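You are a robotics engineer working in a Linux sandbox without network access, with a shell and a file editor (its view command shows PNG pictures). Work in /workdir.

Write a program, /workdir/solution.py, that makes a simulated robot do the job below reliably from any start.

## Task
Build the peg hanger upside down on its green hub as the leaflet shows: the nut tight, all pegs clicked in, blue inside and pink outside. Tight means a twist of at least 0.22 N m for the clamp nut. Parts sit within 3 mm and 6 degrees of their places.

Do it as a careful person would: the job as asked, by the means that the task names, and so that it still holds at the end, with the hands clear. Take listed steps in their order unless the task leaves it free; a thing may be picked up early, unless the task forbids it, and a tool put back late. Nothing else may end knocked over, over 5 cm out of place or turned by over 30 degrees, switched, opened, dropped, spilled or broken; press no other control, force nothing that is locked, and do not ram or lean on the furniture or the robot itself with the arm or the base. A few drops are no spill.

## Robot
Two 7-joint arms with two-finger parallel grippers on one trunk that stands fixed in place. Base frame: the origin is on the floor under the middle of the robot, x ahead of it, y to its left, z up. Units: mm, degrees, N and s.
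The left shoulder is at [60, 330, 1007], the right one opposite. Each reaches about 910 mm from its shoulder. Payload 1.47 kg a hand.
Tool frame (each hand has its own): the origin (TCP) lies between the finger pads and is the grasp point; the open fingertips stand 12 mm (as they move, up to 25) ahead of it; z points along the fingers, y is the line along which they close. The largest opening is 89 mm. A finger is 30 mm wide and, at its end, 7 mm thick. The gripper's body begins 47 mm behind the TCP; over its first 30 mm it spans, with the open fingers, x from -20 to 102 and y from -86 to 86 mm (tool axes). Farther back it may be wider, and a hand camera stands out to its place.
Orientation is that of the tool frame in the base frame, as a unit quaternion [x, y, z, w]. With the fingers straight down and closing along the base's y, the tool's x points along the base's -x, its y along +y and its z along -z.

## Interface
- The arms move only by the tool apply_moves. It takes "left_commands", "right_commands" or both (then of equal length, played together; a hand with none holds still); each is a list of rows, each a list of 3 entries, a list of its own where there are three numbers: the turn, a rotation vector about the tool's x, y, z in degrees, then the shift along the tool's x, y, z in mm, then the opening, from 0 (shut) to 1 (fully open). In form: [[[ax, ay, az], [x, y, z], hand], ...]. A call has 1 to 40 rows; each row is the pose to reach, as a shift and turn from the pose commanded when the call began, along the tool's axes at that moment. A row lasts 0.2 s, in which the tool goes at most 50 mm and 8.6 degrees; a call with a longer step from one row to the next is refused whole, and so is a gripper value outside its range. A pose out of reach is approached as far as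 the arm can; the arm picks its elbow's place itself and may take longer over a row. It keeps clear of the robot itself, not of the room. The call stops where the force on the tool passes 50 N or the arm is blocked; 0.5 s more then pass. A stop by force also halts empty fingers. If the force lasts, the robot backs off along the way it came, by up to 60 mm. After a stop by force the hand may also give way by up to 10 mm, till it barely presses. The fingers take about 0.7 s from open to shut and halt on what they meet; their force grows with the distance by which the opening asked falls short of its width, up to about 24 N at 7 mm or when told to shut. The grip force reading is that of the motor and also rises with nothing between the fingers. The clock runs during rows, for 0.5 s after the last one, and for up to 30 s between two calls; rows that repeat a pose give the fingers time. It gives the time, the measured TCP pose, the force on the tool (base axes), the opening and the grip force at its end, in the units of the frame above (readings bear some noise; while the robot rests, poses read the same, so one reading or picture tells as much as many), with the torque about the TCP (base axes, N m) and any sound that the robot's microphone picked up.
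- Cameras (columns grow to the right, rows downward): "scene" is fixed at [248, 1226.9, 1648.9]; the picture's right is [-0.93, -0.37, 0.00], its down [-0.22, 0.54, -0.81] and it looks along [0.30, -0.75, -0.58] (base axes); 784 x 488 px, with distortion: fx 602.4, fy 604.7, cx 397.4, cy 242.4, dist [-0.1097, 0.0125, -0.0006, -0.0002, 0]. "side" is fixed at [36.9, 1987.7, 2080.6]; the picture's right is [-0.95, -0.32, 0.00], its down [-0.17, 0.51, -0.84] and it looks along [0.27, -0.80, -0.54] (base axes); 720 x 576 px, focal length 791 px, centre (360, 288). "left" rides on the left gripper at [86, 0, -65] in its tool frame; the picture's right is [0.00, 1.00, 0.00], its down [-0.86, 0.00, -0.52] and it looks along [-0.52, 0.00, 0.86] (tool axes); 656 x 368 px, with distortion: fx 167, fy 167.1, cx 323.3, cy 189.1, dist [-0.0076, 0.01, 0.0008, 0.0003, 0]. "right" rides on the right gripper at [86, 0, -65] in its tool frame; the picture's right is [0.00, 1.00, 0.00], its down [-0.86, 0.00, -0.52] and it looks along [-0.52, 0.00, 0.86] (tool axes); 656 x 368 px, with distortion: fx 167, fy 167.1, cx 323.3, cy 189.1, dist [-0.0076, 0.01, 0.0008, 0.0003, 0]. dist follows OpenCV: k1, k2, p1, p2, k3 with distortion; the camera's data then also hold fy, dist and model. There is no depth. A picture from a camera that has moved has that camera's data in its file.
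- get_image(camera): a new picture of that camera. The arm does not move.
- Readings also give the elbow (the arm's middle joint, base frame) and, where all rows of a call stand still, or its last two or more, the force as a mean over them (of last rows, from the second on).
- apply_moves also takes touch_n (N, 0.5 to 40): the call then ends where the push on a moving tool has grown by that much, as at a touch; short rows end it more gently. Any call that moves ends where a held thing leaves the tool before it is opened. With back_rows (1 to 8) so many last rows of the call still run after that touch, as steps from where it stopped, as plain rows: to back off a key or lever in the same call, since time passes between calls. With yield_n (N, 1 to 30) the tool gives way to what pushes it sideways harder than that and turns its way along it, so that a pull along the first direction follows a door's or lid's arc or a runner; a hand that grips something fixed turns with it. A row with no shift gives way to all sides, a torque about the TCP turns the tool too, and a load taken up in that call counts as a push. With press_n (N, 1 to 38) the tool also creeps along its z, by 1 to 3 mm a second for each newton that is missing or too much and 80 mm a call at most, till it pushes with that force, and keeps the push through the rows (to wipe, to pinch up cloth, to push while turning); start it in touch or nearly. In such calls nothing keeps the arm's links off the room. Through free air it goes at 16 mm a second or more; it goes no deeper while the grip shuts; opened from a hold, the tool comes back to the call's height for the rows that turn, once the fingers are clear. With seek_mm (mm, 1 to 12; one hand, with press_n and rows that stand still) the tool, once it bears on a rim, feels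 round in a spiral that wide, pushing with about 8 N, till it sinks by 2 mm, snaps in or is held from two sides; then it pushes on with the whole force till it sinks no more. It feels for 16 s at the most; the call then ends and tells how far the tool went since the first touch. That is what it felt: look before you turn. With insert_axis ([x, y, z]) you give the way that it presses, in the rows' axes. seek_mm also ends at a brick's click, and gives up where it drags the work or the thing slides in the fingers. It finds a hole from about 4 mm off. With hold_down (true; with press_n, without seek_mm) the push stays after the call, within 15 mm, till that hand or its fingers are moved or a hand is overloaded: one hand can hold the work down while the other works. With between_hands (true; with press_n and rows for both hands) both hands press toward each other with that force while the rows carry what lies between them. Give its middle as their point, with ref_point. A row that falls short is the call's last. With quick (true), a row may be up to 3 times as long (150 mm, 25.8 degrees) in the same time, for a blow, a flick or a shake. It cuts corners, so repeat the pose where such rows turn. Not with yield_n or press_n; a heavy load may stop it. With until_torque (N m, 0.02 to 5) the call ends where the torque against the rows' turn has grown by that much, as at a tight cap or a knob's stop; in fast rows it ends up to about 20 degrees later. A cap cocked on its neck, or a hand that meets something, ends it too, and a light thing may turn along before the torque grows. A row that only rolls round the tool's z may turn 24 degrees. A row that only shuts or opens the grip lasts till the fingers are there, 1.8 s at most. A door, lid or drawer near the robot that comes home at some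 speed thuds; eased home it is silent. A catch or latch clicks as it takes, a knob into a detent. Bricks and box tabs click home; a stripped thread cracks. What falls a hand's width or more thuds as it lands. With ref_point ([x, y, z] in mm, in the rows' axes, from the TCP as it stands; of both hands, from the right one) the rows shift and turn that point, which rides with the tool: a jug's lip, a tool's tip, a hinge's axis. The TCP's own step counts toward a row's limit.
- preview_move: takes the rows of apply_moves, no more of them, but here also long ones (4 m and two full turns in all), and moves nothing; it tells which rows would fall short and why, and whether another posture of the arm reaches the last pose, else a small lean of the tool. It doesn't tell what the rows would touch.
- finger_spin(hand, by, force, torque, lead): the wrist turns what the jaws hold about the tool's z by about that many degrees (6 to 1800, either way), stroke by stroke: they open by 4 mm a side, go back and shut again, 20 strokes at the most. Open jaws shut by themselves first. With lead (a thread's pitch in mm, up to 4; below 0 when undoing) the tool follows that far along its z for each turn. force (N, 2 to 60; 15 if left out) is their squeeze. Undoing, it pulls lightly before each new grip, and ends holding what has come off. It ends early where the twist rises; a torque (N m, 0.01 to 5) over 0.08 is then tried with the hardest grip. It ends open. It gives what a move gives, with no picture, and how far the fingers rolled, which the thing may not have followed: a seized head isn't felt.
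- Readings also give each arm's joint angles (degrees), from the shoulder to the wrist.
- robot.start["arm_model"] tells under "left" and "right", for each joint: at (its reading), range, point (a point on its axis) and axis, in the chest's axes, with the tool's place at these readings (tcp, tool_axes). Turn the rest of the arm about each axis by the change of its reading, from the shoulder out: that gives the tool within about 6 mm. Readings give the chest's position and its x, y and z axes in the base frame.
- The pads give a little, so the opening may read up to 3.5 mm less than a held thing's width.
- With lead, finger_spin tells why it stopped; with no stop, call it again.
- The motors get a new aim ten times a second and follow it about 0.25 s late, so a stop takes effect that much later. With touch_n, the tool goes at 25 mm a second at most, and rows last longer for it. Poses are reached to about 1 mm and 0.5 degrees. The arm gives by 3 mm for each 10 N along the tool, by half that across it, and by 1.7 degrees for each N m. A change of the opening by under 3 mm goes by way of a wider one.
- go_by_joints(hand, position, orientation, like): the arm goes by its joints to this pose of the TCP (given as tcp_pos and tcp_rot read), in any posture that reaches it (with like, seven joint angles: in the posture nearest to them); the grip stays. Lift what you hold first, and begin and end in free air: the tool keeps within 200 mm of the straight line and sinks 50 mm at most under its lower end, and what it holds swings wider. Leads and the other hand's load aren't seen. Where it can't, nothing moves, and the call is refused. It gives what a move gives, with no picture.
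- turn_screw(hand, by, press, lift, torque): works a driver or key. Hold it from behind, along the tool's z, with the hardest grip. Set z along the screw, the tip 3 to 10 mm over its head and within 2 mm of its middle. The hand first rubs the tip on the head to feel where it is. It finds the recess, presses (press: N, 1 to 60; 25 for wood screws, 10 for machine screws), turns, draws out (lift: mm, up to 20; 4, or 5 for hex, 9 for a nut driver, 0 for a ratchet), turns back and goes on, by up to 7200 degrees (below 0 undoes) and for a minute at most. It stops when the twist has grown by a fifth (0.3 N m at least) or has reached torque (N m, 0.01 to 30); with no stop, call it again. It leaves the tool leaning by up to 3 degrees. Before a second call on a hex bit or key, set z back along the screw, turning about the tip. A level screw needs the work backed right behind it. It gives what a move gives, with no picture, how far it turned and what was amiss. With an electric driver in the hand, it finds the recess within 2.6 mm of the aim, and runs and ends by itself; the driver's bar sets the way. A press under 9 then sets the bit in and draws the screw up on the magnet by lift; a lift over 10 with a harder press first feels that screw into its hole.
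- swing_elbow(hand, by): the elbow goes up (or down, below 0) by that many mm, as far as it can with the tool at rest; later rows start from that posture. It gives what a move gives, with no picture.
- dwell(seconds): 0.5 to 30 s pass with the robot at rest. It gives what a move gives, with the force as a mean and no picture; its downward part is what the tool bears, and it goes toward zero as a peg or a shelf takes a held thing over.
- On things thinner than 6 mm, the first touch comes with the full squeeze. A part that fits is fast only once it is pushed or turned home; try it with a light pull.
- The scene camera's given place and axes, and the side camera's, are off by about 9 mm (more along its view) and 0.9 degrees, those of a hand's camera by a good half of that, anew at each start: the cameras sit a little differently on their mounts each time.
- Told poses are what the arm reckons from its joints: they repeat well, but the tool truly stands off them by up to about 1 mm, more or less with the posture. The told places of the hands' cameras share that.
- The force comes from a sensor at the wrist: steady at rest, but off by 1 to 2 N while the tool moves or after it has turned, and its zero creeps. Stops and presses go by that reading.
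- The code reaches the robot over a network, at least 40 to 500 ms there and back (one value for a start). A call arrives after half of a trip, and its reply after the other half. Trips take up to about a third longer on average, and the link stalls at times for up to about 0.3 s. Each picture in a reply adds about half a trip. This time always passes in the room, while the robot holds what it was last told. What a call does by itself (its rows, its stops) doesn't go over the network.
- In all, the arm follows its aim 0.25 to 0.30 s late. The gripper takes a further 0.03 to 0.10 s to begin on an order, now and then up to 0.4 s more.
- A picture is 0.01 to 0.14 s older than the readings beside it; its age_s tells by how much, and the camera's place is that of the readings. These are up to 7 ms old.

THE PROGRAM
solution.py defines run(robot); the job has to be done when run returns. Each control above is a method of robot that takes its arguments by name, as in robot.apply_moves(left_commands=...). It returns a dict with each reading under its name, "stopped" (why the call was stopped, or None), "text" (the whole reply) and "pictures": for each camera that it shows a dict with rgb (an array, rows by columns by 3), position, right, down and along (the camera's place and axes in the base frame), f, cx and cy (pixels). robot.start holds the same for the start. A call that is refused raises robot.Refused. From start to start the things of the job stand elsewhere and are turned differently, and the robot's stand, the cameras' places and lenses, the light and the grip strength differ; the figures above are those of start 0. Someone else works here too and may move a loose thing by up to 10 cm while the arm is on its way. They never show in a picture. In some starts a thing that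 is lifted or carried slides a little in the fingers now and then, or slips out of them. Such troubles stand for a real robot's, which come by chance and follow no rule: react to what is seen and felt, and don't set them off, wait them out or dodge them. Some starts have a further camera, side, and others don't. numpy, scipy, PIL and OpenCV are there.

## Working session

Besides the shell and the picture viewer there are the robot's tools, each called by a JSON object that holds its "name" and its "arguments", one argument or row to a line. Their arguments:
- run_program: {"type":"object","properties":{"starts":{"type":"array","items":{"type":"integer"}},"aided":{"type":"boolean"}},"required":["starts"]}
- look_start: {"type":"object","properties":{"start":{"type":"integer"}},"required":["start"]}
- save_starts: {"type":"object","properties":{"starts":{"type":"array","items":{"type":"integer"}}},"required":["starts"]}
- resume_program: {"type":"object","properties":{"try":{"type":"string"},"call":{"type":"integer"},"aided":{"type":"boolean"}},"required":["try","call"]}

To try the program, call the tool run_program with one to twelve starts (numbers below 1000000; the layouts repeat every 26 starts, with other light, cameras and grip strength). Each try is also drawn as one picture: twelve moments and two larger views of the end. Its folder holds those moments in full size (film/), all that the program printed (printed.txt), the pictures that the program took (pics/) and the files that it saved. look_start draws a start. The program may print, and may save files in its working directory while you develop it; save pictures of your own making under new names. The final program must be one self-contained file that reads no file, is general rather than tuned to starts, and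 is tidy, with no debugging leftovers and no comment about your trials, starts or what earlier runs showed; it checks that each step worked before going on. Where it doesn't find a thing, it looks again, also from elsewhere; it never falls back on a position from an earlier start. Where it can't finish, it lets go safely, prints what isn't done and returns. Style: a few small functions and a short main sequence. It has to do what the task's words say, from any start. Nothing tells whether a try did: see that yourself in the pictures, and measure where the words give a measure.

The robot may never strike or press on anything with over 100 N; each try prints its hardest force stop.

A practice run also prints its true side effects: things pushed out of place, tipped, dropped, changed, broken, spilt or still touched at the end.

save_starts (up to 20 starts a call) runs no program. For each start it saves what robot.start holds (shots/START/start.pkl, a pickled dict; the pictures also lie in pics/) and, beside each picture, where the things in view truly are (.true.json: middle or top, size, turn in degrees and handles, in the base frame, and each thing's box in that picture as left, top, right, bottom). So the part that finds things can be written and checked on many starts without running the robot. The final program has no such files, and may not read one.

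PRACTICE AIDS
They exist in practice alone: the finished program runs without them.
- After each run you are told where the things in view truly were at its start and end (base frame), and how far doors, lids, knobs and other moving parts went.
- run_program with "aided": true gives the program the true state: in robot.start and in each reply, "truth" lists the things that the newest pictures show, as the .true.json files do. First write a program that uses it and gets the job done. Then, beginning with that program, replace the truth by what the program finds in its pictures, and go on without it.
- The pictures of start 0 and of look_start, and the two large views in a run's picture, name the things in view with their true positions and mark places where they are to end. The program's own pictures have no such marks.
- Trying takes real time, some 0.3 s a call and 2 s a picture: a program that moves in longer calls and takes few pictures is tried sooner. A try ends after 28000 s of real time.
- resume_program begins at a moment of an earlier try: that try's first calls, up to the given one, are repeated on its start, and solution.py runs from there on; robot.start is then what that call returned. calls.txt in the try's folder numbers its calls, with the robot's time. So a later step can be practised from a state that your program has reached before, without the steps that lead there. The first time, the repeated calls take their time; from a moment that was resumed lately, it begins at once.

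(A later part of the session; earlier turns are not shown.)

```bash
cd /workdir && ls && wc -l src/*.py tmp/spy.py
```

```text
__pycache__
build.sh
dev.py
geo.py
kin.py
lib0.py
mont.py
off.py
pics
rep.py
runs
shots
solution.py
src
start0
t1.py
t10.py
t11.py
t12.py
t13.py
t14.py
t15.py
t16.py
t17.py
t18.py
t19.py
t2.py
t20.py
t21.py
t22.py
t23.py
t24.py
t25.py
t3.py
t4.py
t5.py
t6.py
t7.py
t8.py
t9.py
tmp
   81 src/a_head.py
  129 src/b_picture.py
  119 src/c_hand.py
   86 src/d_parts.py
  132 src/e_see.py
  127 src/f_bench.py
  134 src/g_plan.py
  205 src/h_steps.py
   63 tmp/spy.py
 1076 total
```

```bash
cd /workdir && cat src/a_head.py src/b_picture.py src/c_hand.py src/d_parts.py
```

```text
"""Builds the peg hanger on its hub: five arms, the clamp nut, five blue and five pink pegs.

Poses are 4 x 4 matrices in the base frame (mm, degrees). Every place is measured with the hand
cameras; only the sizes of the kit's parts and of the gripper are given.
"""
import copy
import functools
import itertools
from collections import namedtuple

import cv2
import numpy as np
from scipy import ndimage
from scipy.optimize import least_squares, linear_sum_assignment
from scipy.spatial.transform import Rotation

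X, Y, Z = np.eye(3)


# ---------------------------------------------------------------- poses

def shift(x=0.0, y=0.0, z=0.0):
    pose = np.eye(4)
    pose[:3, 3] = x, y, z
    return pose


def turn(axis, degrees):
    """Rotation about a unit axis; an array of angles gives a stack of poses."""
    a = np.radians(degrees)[..., None, None]
    cross = np.zeros((4, 4))
    cross[:3, :3] = np.cross(np.eye(3), axis)
    return np.eye(4) + np.sin(a) * cross + (1 - np.cos(a)) * (cross @ cross)


def screw(numbers):
    """Pose from six numbers: a shift and a rotation vector."""
    pose = shift(*numbers[:3])
    pose[:3, :3] = cv2.Rodrigues(np.radians(numbers[3:6]))[0]
    return pose


def unscrew(pose):
    return np.r_[pose[:3, 3], Rotation.from_matrix(pose[:3, :3]).as_rotvec(degrees=True)]


def flat(x, y, z, yaw=0.0):
    return shift(x, y, z) @ turn(Z, yaw)


def inv(pose):
    return np.linalg.inv(pose)


def apply(pose, points):
    return np.asarray(points, float) @ pose[:3, :3].T + pose[:3, 3]


def place(pose):
    return pose[..., :3, 3]


def bearing(vector):
    return np.degrees(np.arctan2(vector[..., 1], vector[..., 0]))


def apart(a, b):
    return np.linalg.norm(place(a)[..., :2] - place(b)[..., :2], axis=-1)


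def sine(degrees):
    return abs(np.sin(np.radians(degrees)))


def grid(*axes):
    return np.stack(np.meshgrid(*axes, indexing="ij"), -1).astype(float)


def ring(degrees):
    a = np.radians(degrees)
    return np.stack([np.cos(a), np.sin(a), 0 * a], -1)


# ---------------------------------------------------------------- pictures

TABLE_BROWN = np.array([79, 61, 48.5])
GRIPPER_ROW = 312
CONTRAST = {"green": (-1, 1, 0), "wood": (0.8, 0.8, -1), "white": (0, 0, 1), "blue": (-1, 0, 1), "pink": (0.6, -1.2, 0.9)}


class Picture:
    """A white-balanced picture of a hand's camera; black stands for what it doesn't show."""

    def __init__(self, data, hand):
        axes = np.array([data["right"], data["down"], data["along"]], float).T
        self.told = shift(*data["position"])
        self.told[:3, :3] = Rotation.from_matrix(axes).as_matrix()
        self.hand, self.pose = hand, self.told @ screw(hand.mount)
        self.focal = np.array([data["f"], data.get("fy", data["f"])])
        self.centre = np.array([data["cx"], data["cy"]])
        self.lens = np.array(data.get("dist", np.zeros(5)), float)
        self.rgb = (data["rgb"][:GRIPPER_ROW] * hand.balance).astype(np.float32)

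    def project(self, points):
        local = (points - place(self.pose)) @ self.pose[:3, :3]
        depth = np.maximum(local[..., 2], 1e-3)
        x, y = np.clip(local[..., 0] / depth, -3, 3), np.clip(local[..., 1] / depth, -3, 3)
        k1, k2, p1, p2, k3 = self.lens
        r2 = np.minimum(x * x + y * y, 6)
        gain = 1 + r2 * (k1 + r2 * (k2 + r2 * k3))
        bent = [x * gain + 2 * p1 * x * y + p2 * (r2 + 2 * x * x),
                y * gain + 2 * p2 * x * y + p1 * (r2 + 2 * y * y)]
        return np.stack(bent, -1) * self.focal + self.centre

    def colours(self, pixels):
        rows = pixels.reshape(-1, pixels.shape[-2], 2).astype(np.float32)
        found = [cv2.remap(self.rgb, part, None, cv2.INTER_CUBIC) for part in np.array_split(rows, len(rows) // 30000 + 1)]
        return np.maximum(np.concatenate(found), 0).reshape(pixels.shape[:-1] + (3,))

    def sample(self, points):
        return self.colours(self.project(points))

    def without(self, points):
        """A copy that is black where these points stand in the way."""
        other, mask = copy.copy(self), np.zeros(self.rgb.shape[:2], np.uint8)
        pixels = self.project(points).round().astype(int)
        seen = ((pixels >= 0) & (pixels < mask.shape[::-1])).all(1)
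        sizes = np.clip(600 / np.linalg.norm(points - place(self.pose), axis=1), 2, 9).round()
        for size in np.unique(sizes[seen]):
            dots = np.zeros_like(mask)
            dots[tuple(pixels[seen & (sizes == size)].T[::-1])] = 1
            mask |= cv2.dilate(dots, round_kernel(size))
        other.rgb = self.rgb * (1 - mask[..., None])
        return other


def round_kernel(radius):
    return cv2.getStructuringElement(cv2.MORPH_ELLIPSE, (2 * int(radius) + 1,) * 2)


def ramp(value, low, high):
    return np.clip((value - low) / (high - low), 0, 1)


def share(colour, rgb):
    """How well, from 0 to 1, each pixel fits a named colour."""
    red, green, blue = np.moveaxis(np.log(rgb + 6), -1, 0)
    u, v, light = green - red, blue - green, rgb.max(-1)
    if colour == "green":
        return ramp(u, 0.1, 0.25) * ramp(v, -0.08, -0.18) * ramp(light, 25, 40)
    if colour == "blue":
        return ramp(u + v, 0.08, 0.25) * ramp(v, 0, 0.08) * ramp(u, -0.04, 0.04) * ramp(light, 20, 35)
    if colour == "pink":
        return ramp(u, -0.25, -0.4) * ramp(v, -0.06, 0.06) * ramp(light, 30, 50)
    if colour == "wood":
        return ramp(u, -0.05, -0.15) * ramp(v, -0.22, -0.32) * ramp(rgb[..., 1], 66, 82)
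    if colour == "table":
        return ramp(u, -0.06, -0.16) * ramp(v, -0.02, -0.1) * ramp(rgb[..., 1], 105, 85)
    return ramp(rgb.min(-1), 60, 88) * ramp(np.hypot(u, v + 0.04), 0.22, 0.13)


def find_edges(picture, pose, piece, reach):
    """Looks within reach mm of a convex piece's outline for the places where its colour ends.

    Gives the outline's points in the piece's frame, the pixels of the edges, the outline's normals
    in the picture, and which of the points have an edge.
    """
    corners, colour, is_hole = piece
    pixels = picture.project(apply(pose, corners))
    hull = cv2.convexHull(pixels.astype(np.float32), returnPoints=False)[:, 0]
    hull = np.r_[hull, hull[0]]
    sides = np.diff(pixels[hull], axis=0)
    run = np.r_[0, np.cumsum(np.linalg.norm(sides, axis=1) + 1e-6)]
    count = int(np.clip(run[-1] / 3, 16, 90))
    at = (np.arange(count) + 0.5) * run[-1] / count
    points = np.stack([np.interp(at, run, values) for values in corners[hull].T], 1)
    out = (sides / np.diff(run)[:, None])[np.searchsorted(run, at) - 1, ::-1] * [1, -1] * (-1 if is_hole else 1)
    pixels = picture.project(apply(pose, points))
    span = np.clip(reach * picture.focal[0] / np.linalg.norm(apply(pose, points) - place(picture.pose), axis=1), 1.2, 14)
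    steps = np.arange(-span.max() - 3, span.max() + 3, 0.25)
    rgb = picture.colours(pixels[:, None] + out[:, None] * steps[:, None])
    drop = -ndimage.gaussian_filter1d(rgb @ CONTRAST[colour], 3, order=1) * 4
    rows, best = np.arange(count), np.where(abs(steps) <= span[:, None], drop, -1e9).argmax(1)
    before, peak, after = (drop[rows, best + k] for k in (-1, 0, 1))
    offset = steps[best] + 0.125 * (before - after) / np.minimum(before - 2 * peak + after, -1e-6)
    inside, outside = rgb[rows, best - 9], rgb[rows, best + 9]
    good = (peak > 4) & (peak >= np.maximum(before, after)) & (share(colour, inside) > 0.4) & (outside.max(1) > 0.5)
    if colour != "white" and not is_hole:
        good &= (share(colour, outside) < 0.6) & (np.ptp(outside, axis=1) > 0.12 * outside.max(1))
    return points, pixels + out * offset[:, None], out, good


def fit(model, spread, reaches):
    """Fits numbers, each expected within its spread of zero, to edges.

    model(numbers) yields (picture, pose, piece). Gives the numbers and, for each piece, the share
    of its outline that lies on an edge in the end.
    """
    def misses(trial):
        return [((picture.project(apply(pose, points[good])) - pixels[good]) * out[good]).sum(1)
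                for (picture, pose, _), (points, pixels, out, good) in zip(model(trial), found)]

    spread = np.array(spread, float)
    numbers = 0 * spread
    for reach in reaches:
        found = [find_edges(*outline, reach) for outline in model(numbers)]
        numbers = numbers + spread * least_squares(
            lambda step: np.concatenate(misses(numbers + spread * step) + [0.5 * (numbers / spread + step)]),
            0 * spread, loss="soft_l1" if reach > 2 else "cauchy", f_scale=0.4, max_nfev=25).x
    return numbers, np.array([(abs(miss) < 0.8).sum() / len(edges[0]) for miss, edges in zip(misses(numbers), found)])


# ---------------------------------------------------------------- hands

CAMERA = shift(86, 0, -65) @ turn(Y, -31)
FINGERTIP = 24


class Trouble(Exception):
    """A step didn't work."""


def pointing(yaw, tilt=0.0):
    """Fingers down with the camera on the side of yaw, then tilted so that they point that way."""
    return turn(Z, yaw) @ turn(X, 180) @ turn(Y, tilt)


class Hand:
    """One arm with its gripper and its camera. grip is the tool's pose in the frame of the held part."""

    def __init__(self, robot, name):
        self.robot, self.name, self.side = robot, name, 1 if name == "left" else -1
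        model, chest = robot.start["arm_model"][name], np.array(robot.start["chest position"])
        self.zero, self.limits = np.array(model["at"]), np.array(model["range"])
        self.points = np.array(model["point"]) + chest
        self.axes = np.array(model["axis"]) / np.linalg.norm(model["axis"], axis=1, keepdims=True)
        self.zero_pose = shift(*(model["tcp"] + chest))
        self.zero_pose[:3, :3] = Rotation.from_matrix(np.transpose(model["tool_axes"])).as_matrix()
        self.shoulder = self.points[0]
        self.home = shift(*self.shoulder + [270, 190 * self.side, 50]) @ pointing(0)
        self.balance, self.mount, self.opening, self.held, self.grip = None, np.zeros(6), 89.0, None, None
        self.read(robot.start)

    def read(self, reply):
        self.pose = shift(*reply[self.name + "_tcp_pos"])
        self.pose[:3, :3] = Rotation.from_quat(reply[self.name + "_tcp_rot"]).as_matrix()
        self.width, self.joints = reply[self.name + "_grip_width"], np.array(reply[self.name + "_joint angles"])
        self.text = reply["text"]
        if self.held:
            self.held.pose = self.pose @ inv(self.grip)
            if self.width < 4:
                self.held = None
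                raise Trouble("a part slipped out of the fingers")
        return reply["stopped"]

    def forward(self, joints):
        """Tool poses for rows of joint angles, with each joint's point and axis."""
        frame, points, axes = np.tile(np.eye(4), (len(joints), 1, 1)), [], []
        for point, axis, angle in zip(self.points, self.axes, (joints - self.zero).T):
            points.append(frame[:, :3] @ np.r_[point, 1])
            axes.append(frame[:, :3, :3] @ axis)
            frame = frame @ (shift(*point) @ turn(axis, angle) @ shift(*-point))
        return frame @ self.zero_pose, np.stack(points, 1), np.stack(axes, 1)

    def solve(self, poses):
        """Joint angles with the elbow up for a stack of poses, and whether each is well within reach."""
        poses = np.reshape(poses, (-1, 4, 4))
        joints = np.tile([0, 30, 0, 75, 0, 60, 0.0], (len(poses), 1))
        joints[:, 0] = np.sign(self.axes[0, 2]) * bearing(place(poses) - 200 * poses[:, :3, 2] - self.shoulder)
        roll = inv(self.forward(joints)[0]) @ poses
        joints[:, 6] = np.sign(self.axes[0, 2]) * bearing(roll[:, :2, 0] + roll[:, 1::-1, 1] * [1, -1])
        for _ in range(16):
            tools, points, axes = self.forward(joints)
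            twist = Rotation.from_matrix(poses[:, :3, :3] @ tools[:, :3, :3].transpose(0, 2, 1)).as_rotvec()
            error = np.c_[(place(poses) - place(tools)) / 300, twist]
            slope = np.concatenate([np.cross(axes, place(tools)[:, None] - points) / 300, axes], 2)
            slope[:, 2] = 0
            step = slope @ np.linalg.solve(slope.transpose(0, 2, 1) @ slope + 1e-3 * np.eye(6), error[..., None])
            joints += np.degrees(step[..., 0]) / np.maximum(1, abs(step).max(1) / 0.45)
            joints[:, 3] = np.maximum(joints[:, 3], 33)
        joints[:, 6] = (joints[:, 6] + 180) % 360 - 180
        inside = ((joints > self.limits[:, 0] + 6) & (joints < self.limits[:, 1] - 6)).all(1)
        return joints, inside & (np.linalg.norm(error, axis=1) < 0.002)

    def reaches(self, poses, rise=0):
        """Which poses of a stack are within reach, also when lifted by rise."""
        poses = np.reshape(poses, (-1, 4, 4))
        good = np.linalg.norm(place(poses) - 250 * poses[:, :3, 2] - self.shoulder, axis=1) < 790
        for height in {0, rise}:
            if good.any():
                good[good] = self.solve(shift(z=height) @ poses[good])[1]
        return good

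    def raised(self, pose, height):
        """The pose lifted to a height and drawn in toward the shoulder as far as the reach asks for."""
        inward = ring(bearing(self.shoulder - place(pose)))
        poses = np.array([shift(*inward[:2] * way, max(height - pose[2, 3], 0)) @ pose for way in range(0, 120, 4)])
        return poses[self.reaches(poses).argmax()]

    def swing(self, pose):
        """Goes to a pose by the joints."""
        return self.read(self.robot.go_by_joints(
            hand=self.name, position=place(pose).tolist(), like=self.solve(pose)[0][0].tolist(),
            orientation=Rotation.from_matrix(pose[:3, :3]).as_quat().tolist()))

    def move(self, *poses, opening=None, step=30.0, rest=0, **options):
        """Goes through the poses in straight lines; tells why the call was stopped, if it was."""
        self.opening = self.opening if opening is None else opening
        rows, last = [], np.zeros(6)
        for pose in poses or [self.pose]:
            goal = unscrew(inv(self.pose) @ pose)
            count = 1 + int(max(np.linalg.norm(goal[:3] - last[:3]) / step, np.linalg.norm(goal[3:] - last[3:]) / 7))
            rows += [[row[3:].tolist(), row[:3].tolist(), self.opening / 89]
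                     for row in np.linspace(last, goal, count + 1)[1:]]
            last = goal
        rows += rows[-1:] * rest
        return self.read(self.robot.apply_moves(**{self.name + "_commands": rows}, **options))

    def press(self, force, rest=2, **options):
        """Pushes straight down, however the tool is tilted."""
        return self.move(rest=rest, press_n=force, insert_axis=(-self.pose[2, :3]).tolist(), **options)

    def picture(self):
        """A new picture; the first one, which shows mostly table, sets the white balance."""
        data = self.robot.get_image(camera=self.name)["pictures"][self.name]
        if self.balance is None:
            rgb = data["rgb"].reshape(-1, 3)
            self.balance = TABLE_BROWN / np.median(rgb[rgb[:, 0] > 1.3 * rgb[:, 2] + 3], 0)
        return Picture(data, self)


# ---------------------------------------------------------------- shapes

def solid(*boxes, step=4.0):
    """Points that fill boxes, each given as x from, x to, y from, y to, z from, z to."""
    return np.concatenate([grid(*(np.linspace(low, high, 2 + int((high - low) / step))
                                  for low, high in zip(box[::2], box[1::2]))).reshape(-1, 3) for box in boxes])


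def disc(radius, low, high):
    points = solid((-radius, radius, -radius, radius, low, high))
    return points[np.hypot(points[:, 0], points[:, 1]) < radius + 1]


@functools.lru_cache(None)
def gripper(opening):
    """Points of the gripper, the camera and the wrist in the tool frame."""
    h = opening / 2
    link = solid((-8, 8, 0, 38, -8, 0), step=6)
    link[:, 2] -= link[:, 1] * (0.5 + opening / 150)
    half = np.r_[solid((-15, 15, h, h + 7, 14, 24), (-15, 15, h, h + 13, -15, 14), (-15, 15, h, h + 16, -47, -15), step=6),
                 link + [0, h + 15, -16],
                 solid((-25, 32, 0, 55, -80, -46), (-38, 38, 0, 55, -170, -80), (-58, -30, 0, 19, -125, -78),
                       (38, 110, 0, 18, -125, -88), (70, 110, 0, 18, -88, -62), (-52, 52, 0, 52, -290, -150), step=11)]
    return np.r_[half, half * [1, -1, 1]].astype(np.float32)


# An arm's origin is under its root hole, the nut's under its middle, a peg's at the tip of its stem.
SOCKETS = {"blue": 73, "pink": 131}
SHAPES = {"arm": solid((-10, 143, -9, 9, 0, 13)), "nut": np.r_[disc(36, 0, 4), disc(16, 4, 22)],
          **dict.fromkeys(SOCKETS, solid((-2, 2, -2, 2, 0, 9), (-8, 8, -6, 6, 9, 45), (-6, 6, -6, 6, 45, 81)))}
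COUNTS = {"arm": 5, "nut": 1, "blue": 5, "pink": 5}
ARM_TOP, BOSS_TOP, STEM, RACK_HEIGHT = 12, 14, 9, 16

# The hub's origin is the middle of its upper face, with x along a spoke of the jig.
PIN_RADIUS, JIG_HEIGHT = 27.5, 73.5
SPOKES = turn(Z, np.arange(5) * 72.0)
JIG = np.concatenate([disc(46, -6, 10), disc(5, 0, 24), disc(30, -JIG_HEIGHT, -6), solid((-60, 60, -60, 60, -17, -6))] + [
    apply(spoke, solid((0, 175, -14, 14, -17, -6), (75, 175, -6, 6, -6, 0), (143, 157, -7, 7, -JIG_HEIGHT, -17)))
    for spoke in SPOKES])


def block(*box):
    return grid(box[:2], box[2:4], box[4:]).reshape(-1, 3)


def circles(radius, *heights, x=0.0):
    return np.concatenate([radius * ring(np.arange(0, 360, 6)) + [x, 0, z] for z in heights])


# Convex pieces whose outlines show in a picture: their corners, their colour, and whether they are holes.
PIECES = {"hub": [(circles(46, -4.3, 0), "green", False)] +
                 [(apply(spoke, block(80, 175, -14, 14, -17, -6.3)), "wood", False) for spoke in SPOKES],
          "arm": [(block(-10, 143, -9, 9, ARM_TOP, ARM_TOP), "white", False), (circles(4.35, ARM_TOP), "white", True)] +
                 [(circles(3.2, BOSS_TOP, x=x), "white", True) for x in SOCKETS.values()],
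          "nut": [(circles(36, 0, 4), "green", False), (circles(3.5, 22), "green", True)]}
PIECES.update({colour: [(np.r_[circles(6.7, STEM, 12), block(-8.5, 8.5, -6, 6, 23, 23), block(-3.5, 3.5, -6, 6, 80.3, 80.3)], colour, False)]
               for colour in SOCKETS})


class Part:
    def __init__(self, kind, pose):
        self.kind, self.pose, self.mounted = kind, pose, False

    def points(self):
        return apply(self.pose, SHAPES[self.kind])


class Heights:
    """A map of how high things stand over the table, with a margin round them."""

    def __init__(self, points, table):
        self.map = np.full((700, 900), table, np.float32)
        np.maximum.at(self.map, self.cells(points), points[:, 2])
        self.map = cv2.dilate(self.map, cv2.getStructuringElement(cv2.MORPH_ELLIPSE, (5, 5)))

    def cells(self, points):
        return (np.clip(points[..., 0] / 2 + 0.5, 0, 699).astype(int),
                np.clip(points[..., 1] / 2 + 450.5, 0, 899).astype(int))

    def room(self, poses, points):
        """The least height of the points over the map, at any of the poses."""
        poses = np.reshape(poses, (-1, 4, 4))
        moved = points @ poses[:, :3, :3].transpose(0, 2, 1) + place(poses)[:, None]
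        return (moved[..., 2] - self.map[self.cells(moved)]).min()
```

```bash
cd /workdir && cat src/e_see.py src/f_bench.py
```

```text
# ---------------------------------------------------------------- finding things

def plane(middle, half, z, cell=2.0):
    """A level grid of points round a middle, half mm to each side."""
    half = np.broadcast_to(half, 2)
    return grid(*(np.arange(m - h, m + h, cell) for m, h in zip(middle, half)), [z])[:, :, 0]


def from_above(pictures, points, colour):
    """At each point, from -1 where the pictures show the table there to 1 where they show the colour."""
    total, weights = 0, 1e-12
    for picture in pictures:
        rgb = picture.sample(points)
        hit, miss = share(colour, rgb), share("table", rgb)
        weight = 1 / ((points - place(picture.pose)) ** 2).sum(-1)
        total, weights = total + weight * (hit - miss), weights + weight * np.maximum(hit + miss, 0.3 * (rgb.max(-1) > 1))
    return (total / weights).astype(np.float32)


def peaks(scores, least, spacing):
    """The cells of a map's local maxima, the best first."""
    scores = ndimage.gaussian_filter(scores.astype(float), 0.7)
    cells, found = np.argwhere((scores == ndimage.maximum_filter(scores, spacing)) & (scores > least)), []
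    for cell in sorted(map(tuple, cells), key=lambda cell: -scores[cell]):
        if all(abs(np.subtract(cell, other)).max() > spacing / 2 for other in found):
            found.append(cell)
    return found


def match(image, inside, around):
    return cv2.filter2D(image, -1, inside / inside.sum() - around / around.sum(), borderType=cv2.BORDER_CONSTANT)


def find_hub(pictures):
    """The hub roughly: a green disc in a wooden surround at the same place in all pictures."""
    radius, best = np.linalg.norm(plane((0, 0), 66, 0, 4), axis=-1), (0, None)
    for z in range(600, 950, 10):
        points = plane((600, 0), (350, 500), z, 4)
        rgb = np.array([picture.sample(points) for picture in pictures])
        image = (share("green", rgb) - share("wood", rgb)).mean(0).astype(np.float32)
        scores = match(image, radius < 44, (radius > 48) & (radius < 60))
        best = max(best, (scores.max(), tuple(points.reshape(-1, 3)[scores.argmax()])))
    if best[0] < 0.7:
        return None
    hubs = flat(*best[1]) @ turn(Z, np.arange(-36, 36.0))
    rails = np.concatenate([apply(spoke, solid((85, 165, -10, 10, -4, -4))) for spoke in SPOKES])
    return max(hubs, key=lambda hub: sum(share("wood", p.sample(apply(hub, rails))).sum() for p in pictures))


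def calibrate(hand, pictures, hub):
    """Finds the hub and the camera's error on its mount together, from views of the hub all round."""
    def model(numbers):
        for picture in pictures:
            picture.pose = picture.told @ screw(numbers[:6])
            yield from ((picture, hub @ flat(*numbers[6:]), piece) for piece in PIECES["hub"])

    numbers, met = fit(model, [6, 6, 6, 0.6, 0.6, 0.6, 10, 10, 10, 3], (12, 6, 3, 1.5))
    hand.mount = numbers[:6]
    return hub @ flat(*numbers[6:]), met.mean()


def find_tall(pictures, hub):
    """Points on top of big pale things beyond the hub, such as the leaflet, which leans back from its foot."""
    points = plane(place(hub)[:2] + [350, 0], (250, 800), hub[2, 3] - JIG_HEIGHT, 4)
    pale = (from_above(pictures, points, "white") > 0).astype(np.uint8)
    pale = cv2.morphologyEx(pale, cv2.MORPH_OPEN, round_kernel(4))
    pale = cv2.morphologyEx(pale, cv2.MORPH_CLOSE, round_kernel(16))
    points[..., 2] += np.minimum(15 + 2.2 * 4 * ndimage.distance_transform_edt(pale), 280)
    return points[pale > 0]


def measure(pictures, pose, kind, spread, about=None):
    """Fits a thing's pose to its outlines, and tells what share of each was met at best.

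    spread holds how far off the pose may be along and about the axes of its own frame, or of the frame about.
    """
    free, about = np.flatnonzero(spread), pose if about is None else about
    moved = lambda numbers: about @ screw(numbers @ np.eye(6)[free]) @ inv(about) @ pose
    numbers, met = fit(lambda numbers: ((picture, moved(numbers), piece) for picture in pictures for piece in PIECES[kind]),
                       np.array(spread)[free], (5, 2.5, 1.2))
    return moved(numbers), met.reshape(len(pictures), -1).max(0)


def best_fit(pictures, poses, kind, spread, about=None):
    """Measures from each of several first guesses in the nearest pictures and keeps the best."""
    near = sorted(pictures, key=lambda picture: np.linalg.norm(place(picture.pose) - place(poses[0])))[:4]
    return max((measure(near, pose, kind, spread, about) for pose in poses), key=lambda result: result[1].sum())


def find_arms(pictures, points):
    image, offsets = from_above(pictures, points + ARM_TOP * Z, "white"), plane((1, 1), 91, 0)
    yaws, scores, found = np.arange(0, 180, 4), [], []
    for yaw in yaws:
        along, across, _ = np.moveaxis(abs(offsets @ turn(Z, yaw)[:3, :3]), -1, 0)
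        scores.append(match(image, (along < 76) & (across < 8), (along < 88) & (across < 24) & ((along > 79) | (across > 16))))
    for cell in peaks(np.max(scores, 0), 1.15, 13):
        middle = flat(*points[cell], yaws[np.argmax([score[cell] for score in scores])])
        if all(abs(apply(inv(arm), place(middle))[1]) > 12 or apart(arm @ shift(66.5), middle) > 110 for arm in found):
            pose, met = best_fit(pictures, middle @ turn(Z, [0, 180]) @ shift(-66.5), "arm", (5, 3, 0, 0, 0, 3))
            if met[0] > 0.3:
                found.append(pose)
    return found


def find_nuts(pictures, points):
    radius = np.linalg.norm(plane((1, 1), 57, 0), axis=-1)
    scores = match(from_above(pictures, points + 4 * Z, "green"), radius < 35, (radius > 40) & (radius < 52))
    fits = [measure(pictures, shift(*points[cell]), "nut", (5, 5, 0, 0, 0, 0)) for cell in peaks(scores, 1.2, 35)]
    return [pose for pose, met in fits if met[0] > 0.3]


def find_pegs(pictures, points, colour):
    """Pegs that stand in the rack: their colour fills the same upright line in all pictures."""
    points = points[::2, ::2] + [0, 0, RACK_HEIGHT - STEM]
    scores = np.mean([from_above(pictures, points + z * Z, colour) for z in (25, 42, 58, 75)], 0)
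    fits = [best_fit(pictures, shift(*points[cell]) @ turn(Z, [0, 60, 120]), colour, (3, 3, 0, 0, 0, 20))
            for cell in peaks(scores, 0.6, 9)]
    return [pose for pose, met in fits if met[0] > 0.4]


def find_parts(pictures, points, kind):
    if kind in SOCKETS:
        return find_pegs(pictures, points, kind)
    return find_arms(pictures, points) if kind == "arm" else find_nuts(pictures, points)


def find_table(pictures, points):
    """The outline of the table's top."""
    bare = ndimage.binary_opening(from_above(pictures, points, "white") < -0.6, iterations=12)
    return cv2.convexHull(points[bare][:, :2].astype(np.float32))


# ---------------------------------------------------------------- the bench

# Views: the yaw, distance and lean of the camera; for the loose parts, first the place beside the hub.
HUB_VIEWS = [(0, 260, 25), (-140, 190, 0), (-70, 170, 0), (0, 160, 35), (70, 170, 0), (100, 200, 30), (140, 190, 0)]
TABLE_VIEWS = [[(-30, 150, 0, 300, 10), (-30, 330, 80, 270, 20), (-30, 330, 0, 340, 0), (-30, 330, -80, 270, 20)],
               [(130, 150, 0, 260, 10), (100, 450, 0, 280, 10), (-130, 480, 120, 280, 0), (-130, 120, -120, 260, 0),
                (-50, 60, -60, 260, 35), (0, 80, 0, 280, 40)]]


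class Bench:
    """What is known of the things on the table, and the hands' ways over them."""

    def __init__(self, robot):
        self.hands = [Hand(robot, "left"), Hand(robot, "right")]
        self.hub, self.table, self.outline = None, 0.0, None
        self.fixed, self.parts = np.zeros((0, 3)), []

    def loose(self, kind):
        return [part for part in self.parts if part.kind == kind and not part.mounted]

    def from_edge(self, point):
        return cv2.pointPolygonTest(self.outline, point[:2].tolist(), True)

    def points(self, *skipped):
        return np.concatenate([self.fixed] + [part.points() for part in self.parts if part not in skipped])

    def heights(self, *skipped, under=1e4):
        points = self.points(*skipped)
        return Heights(points[points[:, 2] < self.table + under], self.table)

    def swing(self, hand, goal):
        """Swings a hand to a pose or over it, rising first as far as the way there needs."""
        tops, body = self.heights(hand.held), gripper(round(hand.width))
        if hand.held:
            body = np.r_[body, apply(inv(hand.grip), SHAPES[hand.held.kind])]
        for height in min(hand.pose[2, 3], goal[2, 3]) + np.arange(0, 400, 15):
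            start, end = hand.raised(hand.pose, height), hand.raised(goal, height)
            if tops.room(hand.forward(np.linspace(*hand.solve([start, end])[0], 50))[0], body) > 18:
                break
        else:
            raise Trouble("there is no free way for the hand")
        if np.linalg.norm(place(start) - place(hand.pose)) > 3:
            hand.move(start)
        if hand.swing(end):
            raise Trouble("the hand met something on its way")

    def park(self, *hands):
        for hand in hands:
            if apart(hand.pose, hand.home) > 20:
                self.swing(hand, hand.home)

    def travel(self, hand, *poses, opening=None):
        """Takes a hand through poses in free air, with the other one out of the way."""
        self.park(*(other for other in self.hands if other is not hand))
        self.swing(hand, poses[0])
        if opening or np.linalg.norm(place(poses[-1]) - place(hand.pose)) > 4:
            hand.move(*poses, opening=opening, step=20)

    def view(self, hand, target, yaw, distance, lean):
        """A picture of a point; the camera leans and backs off as much more as reach and room ask for."""
        tops, away = self.heights(), flat(*target, bearing(target - hand.shoulder))
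        for more, back in sorted(itertools.product(range(-20, 50, 5), range(0, 150, 30)), key=lambda way: abs(way[0]) + way[1]):
            pose = away @ turn(Y, -more) @ pointing(yaw, lean) @ shift(z=-distance - back) @ inv(CAMERA)
            if hand.reaches(pose)[0] and tops.room(pose, gripper(round(hand.width))) > 30:
                self.travel(hand, pose)
                break
        return hand.picture()

    def hide(self, picture, hand, part):
        """The picture without the fingers and whatever else may stand between the camera and a part."""
        points = [other.points() for other in self.parts if other is not part]
        if part is not self.hub:
            points.append(self.fixed)
        points, fingers = np.concatenate(points), gripper(round(hand.width))
        return picture.without(np.r_[points[points[:, 2] > part.pose[2, 3] + 11], apply(hand.pose, fingers[fingers[:, 2] > -47])])

    def find_hub(self):
        """Finds the hub, the table's height and the leaflet, and calibrates both cameras on the hub."""
        self.park(*self.hands)
        for x, z in ((520, 90), (420, 130)):
            overview = []
            for hand, y in itertools.product(self.hands, (-280, 0)):
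                self.travel(hand, shift(*hand.shoulder + [x, y * hand.side, z]) @ pointing(0) @ inv(CAMERA))
                overview.append(hand.picture())
            rough = find_hub(overview)
            if rough is not None:
                break
        else:
            raise Trouble("the hub isn't to be seen")
        self.set_hub(rough, overview)
        pictures = {hand: [self.view(hand, place(rough), *view) for view in HUB_VIEWS] for hand in self.hands[::-1]}
        (first, first_met), (second, second_met) = (calibrate(hand, views, rough) for hand, views in pictures.items())
        if min(first_met, second_met) < 0.3:
            raise Trouble("the views of the hub don't agree")
        for picture in overview:
            picture.pose = picture.told @ screw(picture.hand.mount)
        self.set_hub(first @ screw(unscrew(inv(first) @ second) / 2), overview)
        return overview + [picture for views in pictures.values() for picture in views[:2] + views[-1:]]

    def set_hub(self, pose, overview):
        self.hub, self.table = Part("hub", pose), pose[2, 3] - JIG_HEIGHT
        self.tall = find_tall(overview, pose)
        self.fixed = np.r_[apply(pose, JIG), self.tall]

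    def survey(self, pictures=()):
        """Finds all loose parts anew; while some are missing, it looks again from elsewhere."""
        mounted, pictures = [part for part in self.parts if part.mounted], list(pictures)
        hidden = np.concatenate([apply(self.hub.pose, JIG)] + [part.points() for part in mounted])
        points, leaflet = plane(place(self.hub.pose)[:2] + [50, 50], (330, 720), self.table), Heights(self.tall, self.table)
        for views in TABLE_VIEWS:
            for hand in sorted(self.hands, key=lambda hand: -apart(hand.pose, hand.home)):
                pictures += [self.view(hand, place(self.hub.pose) + [x, y * hand.side, -JIG_HEIGHT], yaw * hand.side, *view)
                             for x, y, yaw, *view in views]
            clear = [picture.without(hidden) for picture in pictures]
            self.outline = find_table(clear, points) if self.outline is None else self.outline
            found = [Part(kind, pose) for kind in COUNTS for pose in find_parts(clear, points, kind)]
            self.parts = mounted + [part for part in found if self.from_edge(part.points().mean(0)) > -20
                                    and leaflet.room(np.eye(4), part.points().mean(0, keepdims=True)) > -25]
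            if all(sum(part.kind == kind for part in self.parts) >= count for kind, count in COUNTS.items()):
                break

    def mark_rack(self):
        pad = solid((-32, 32, -32, 32, 0, RACK_HEIGHT))
        self.fixed = np.concatenate([self.fixed] + [pad + [*place(part.pose)[:2], self.table]
                                                    for part in self.parts if part.kind in SOCKETS])
```

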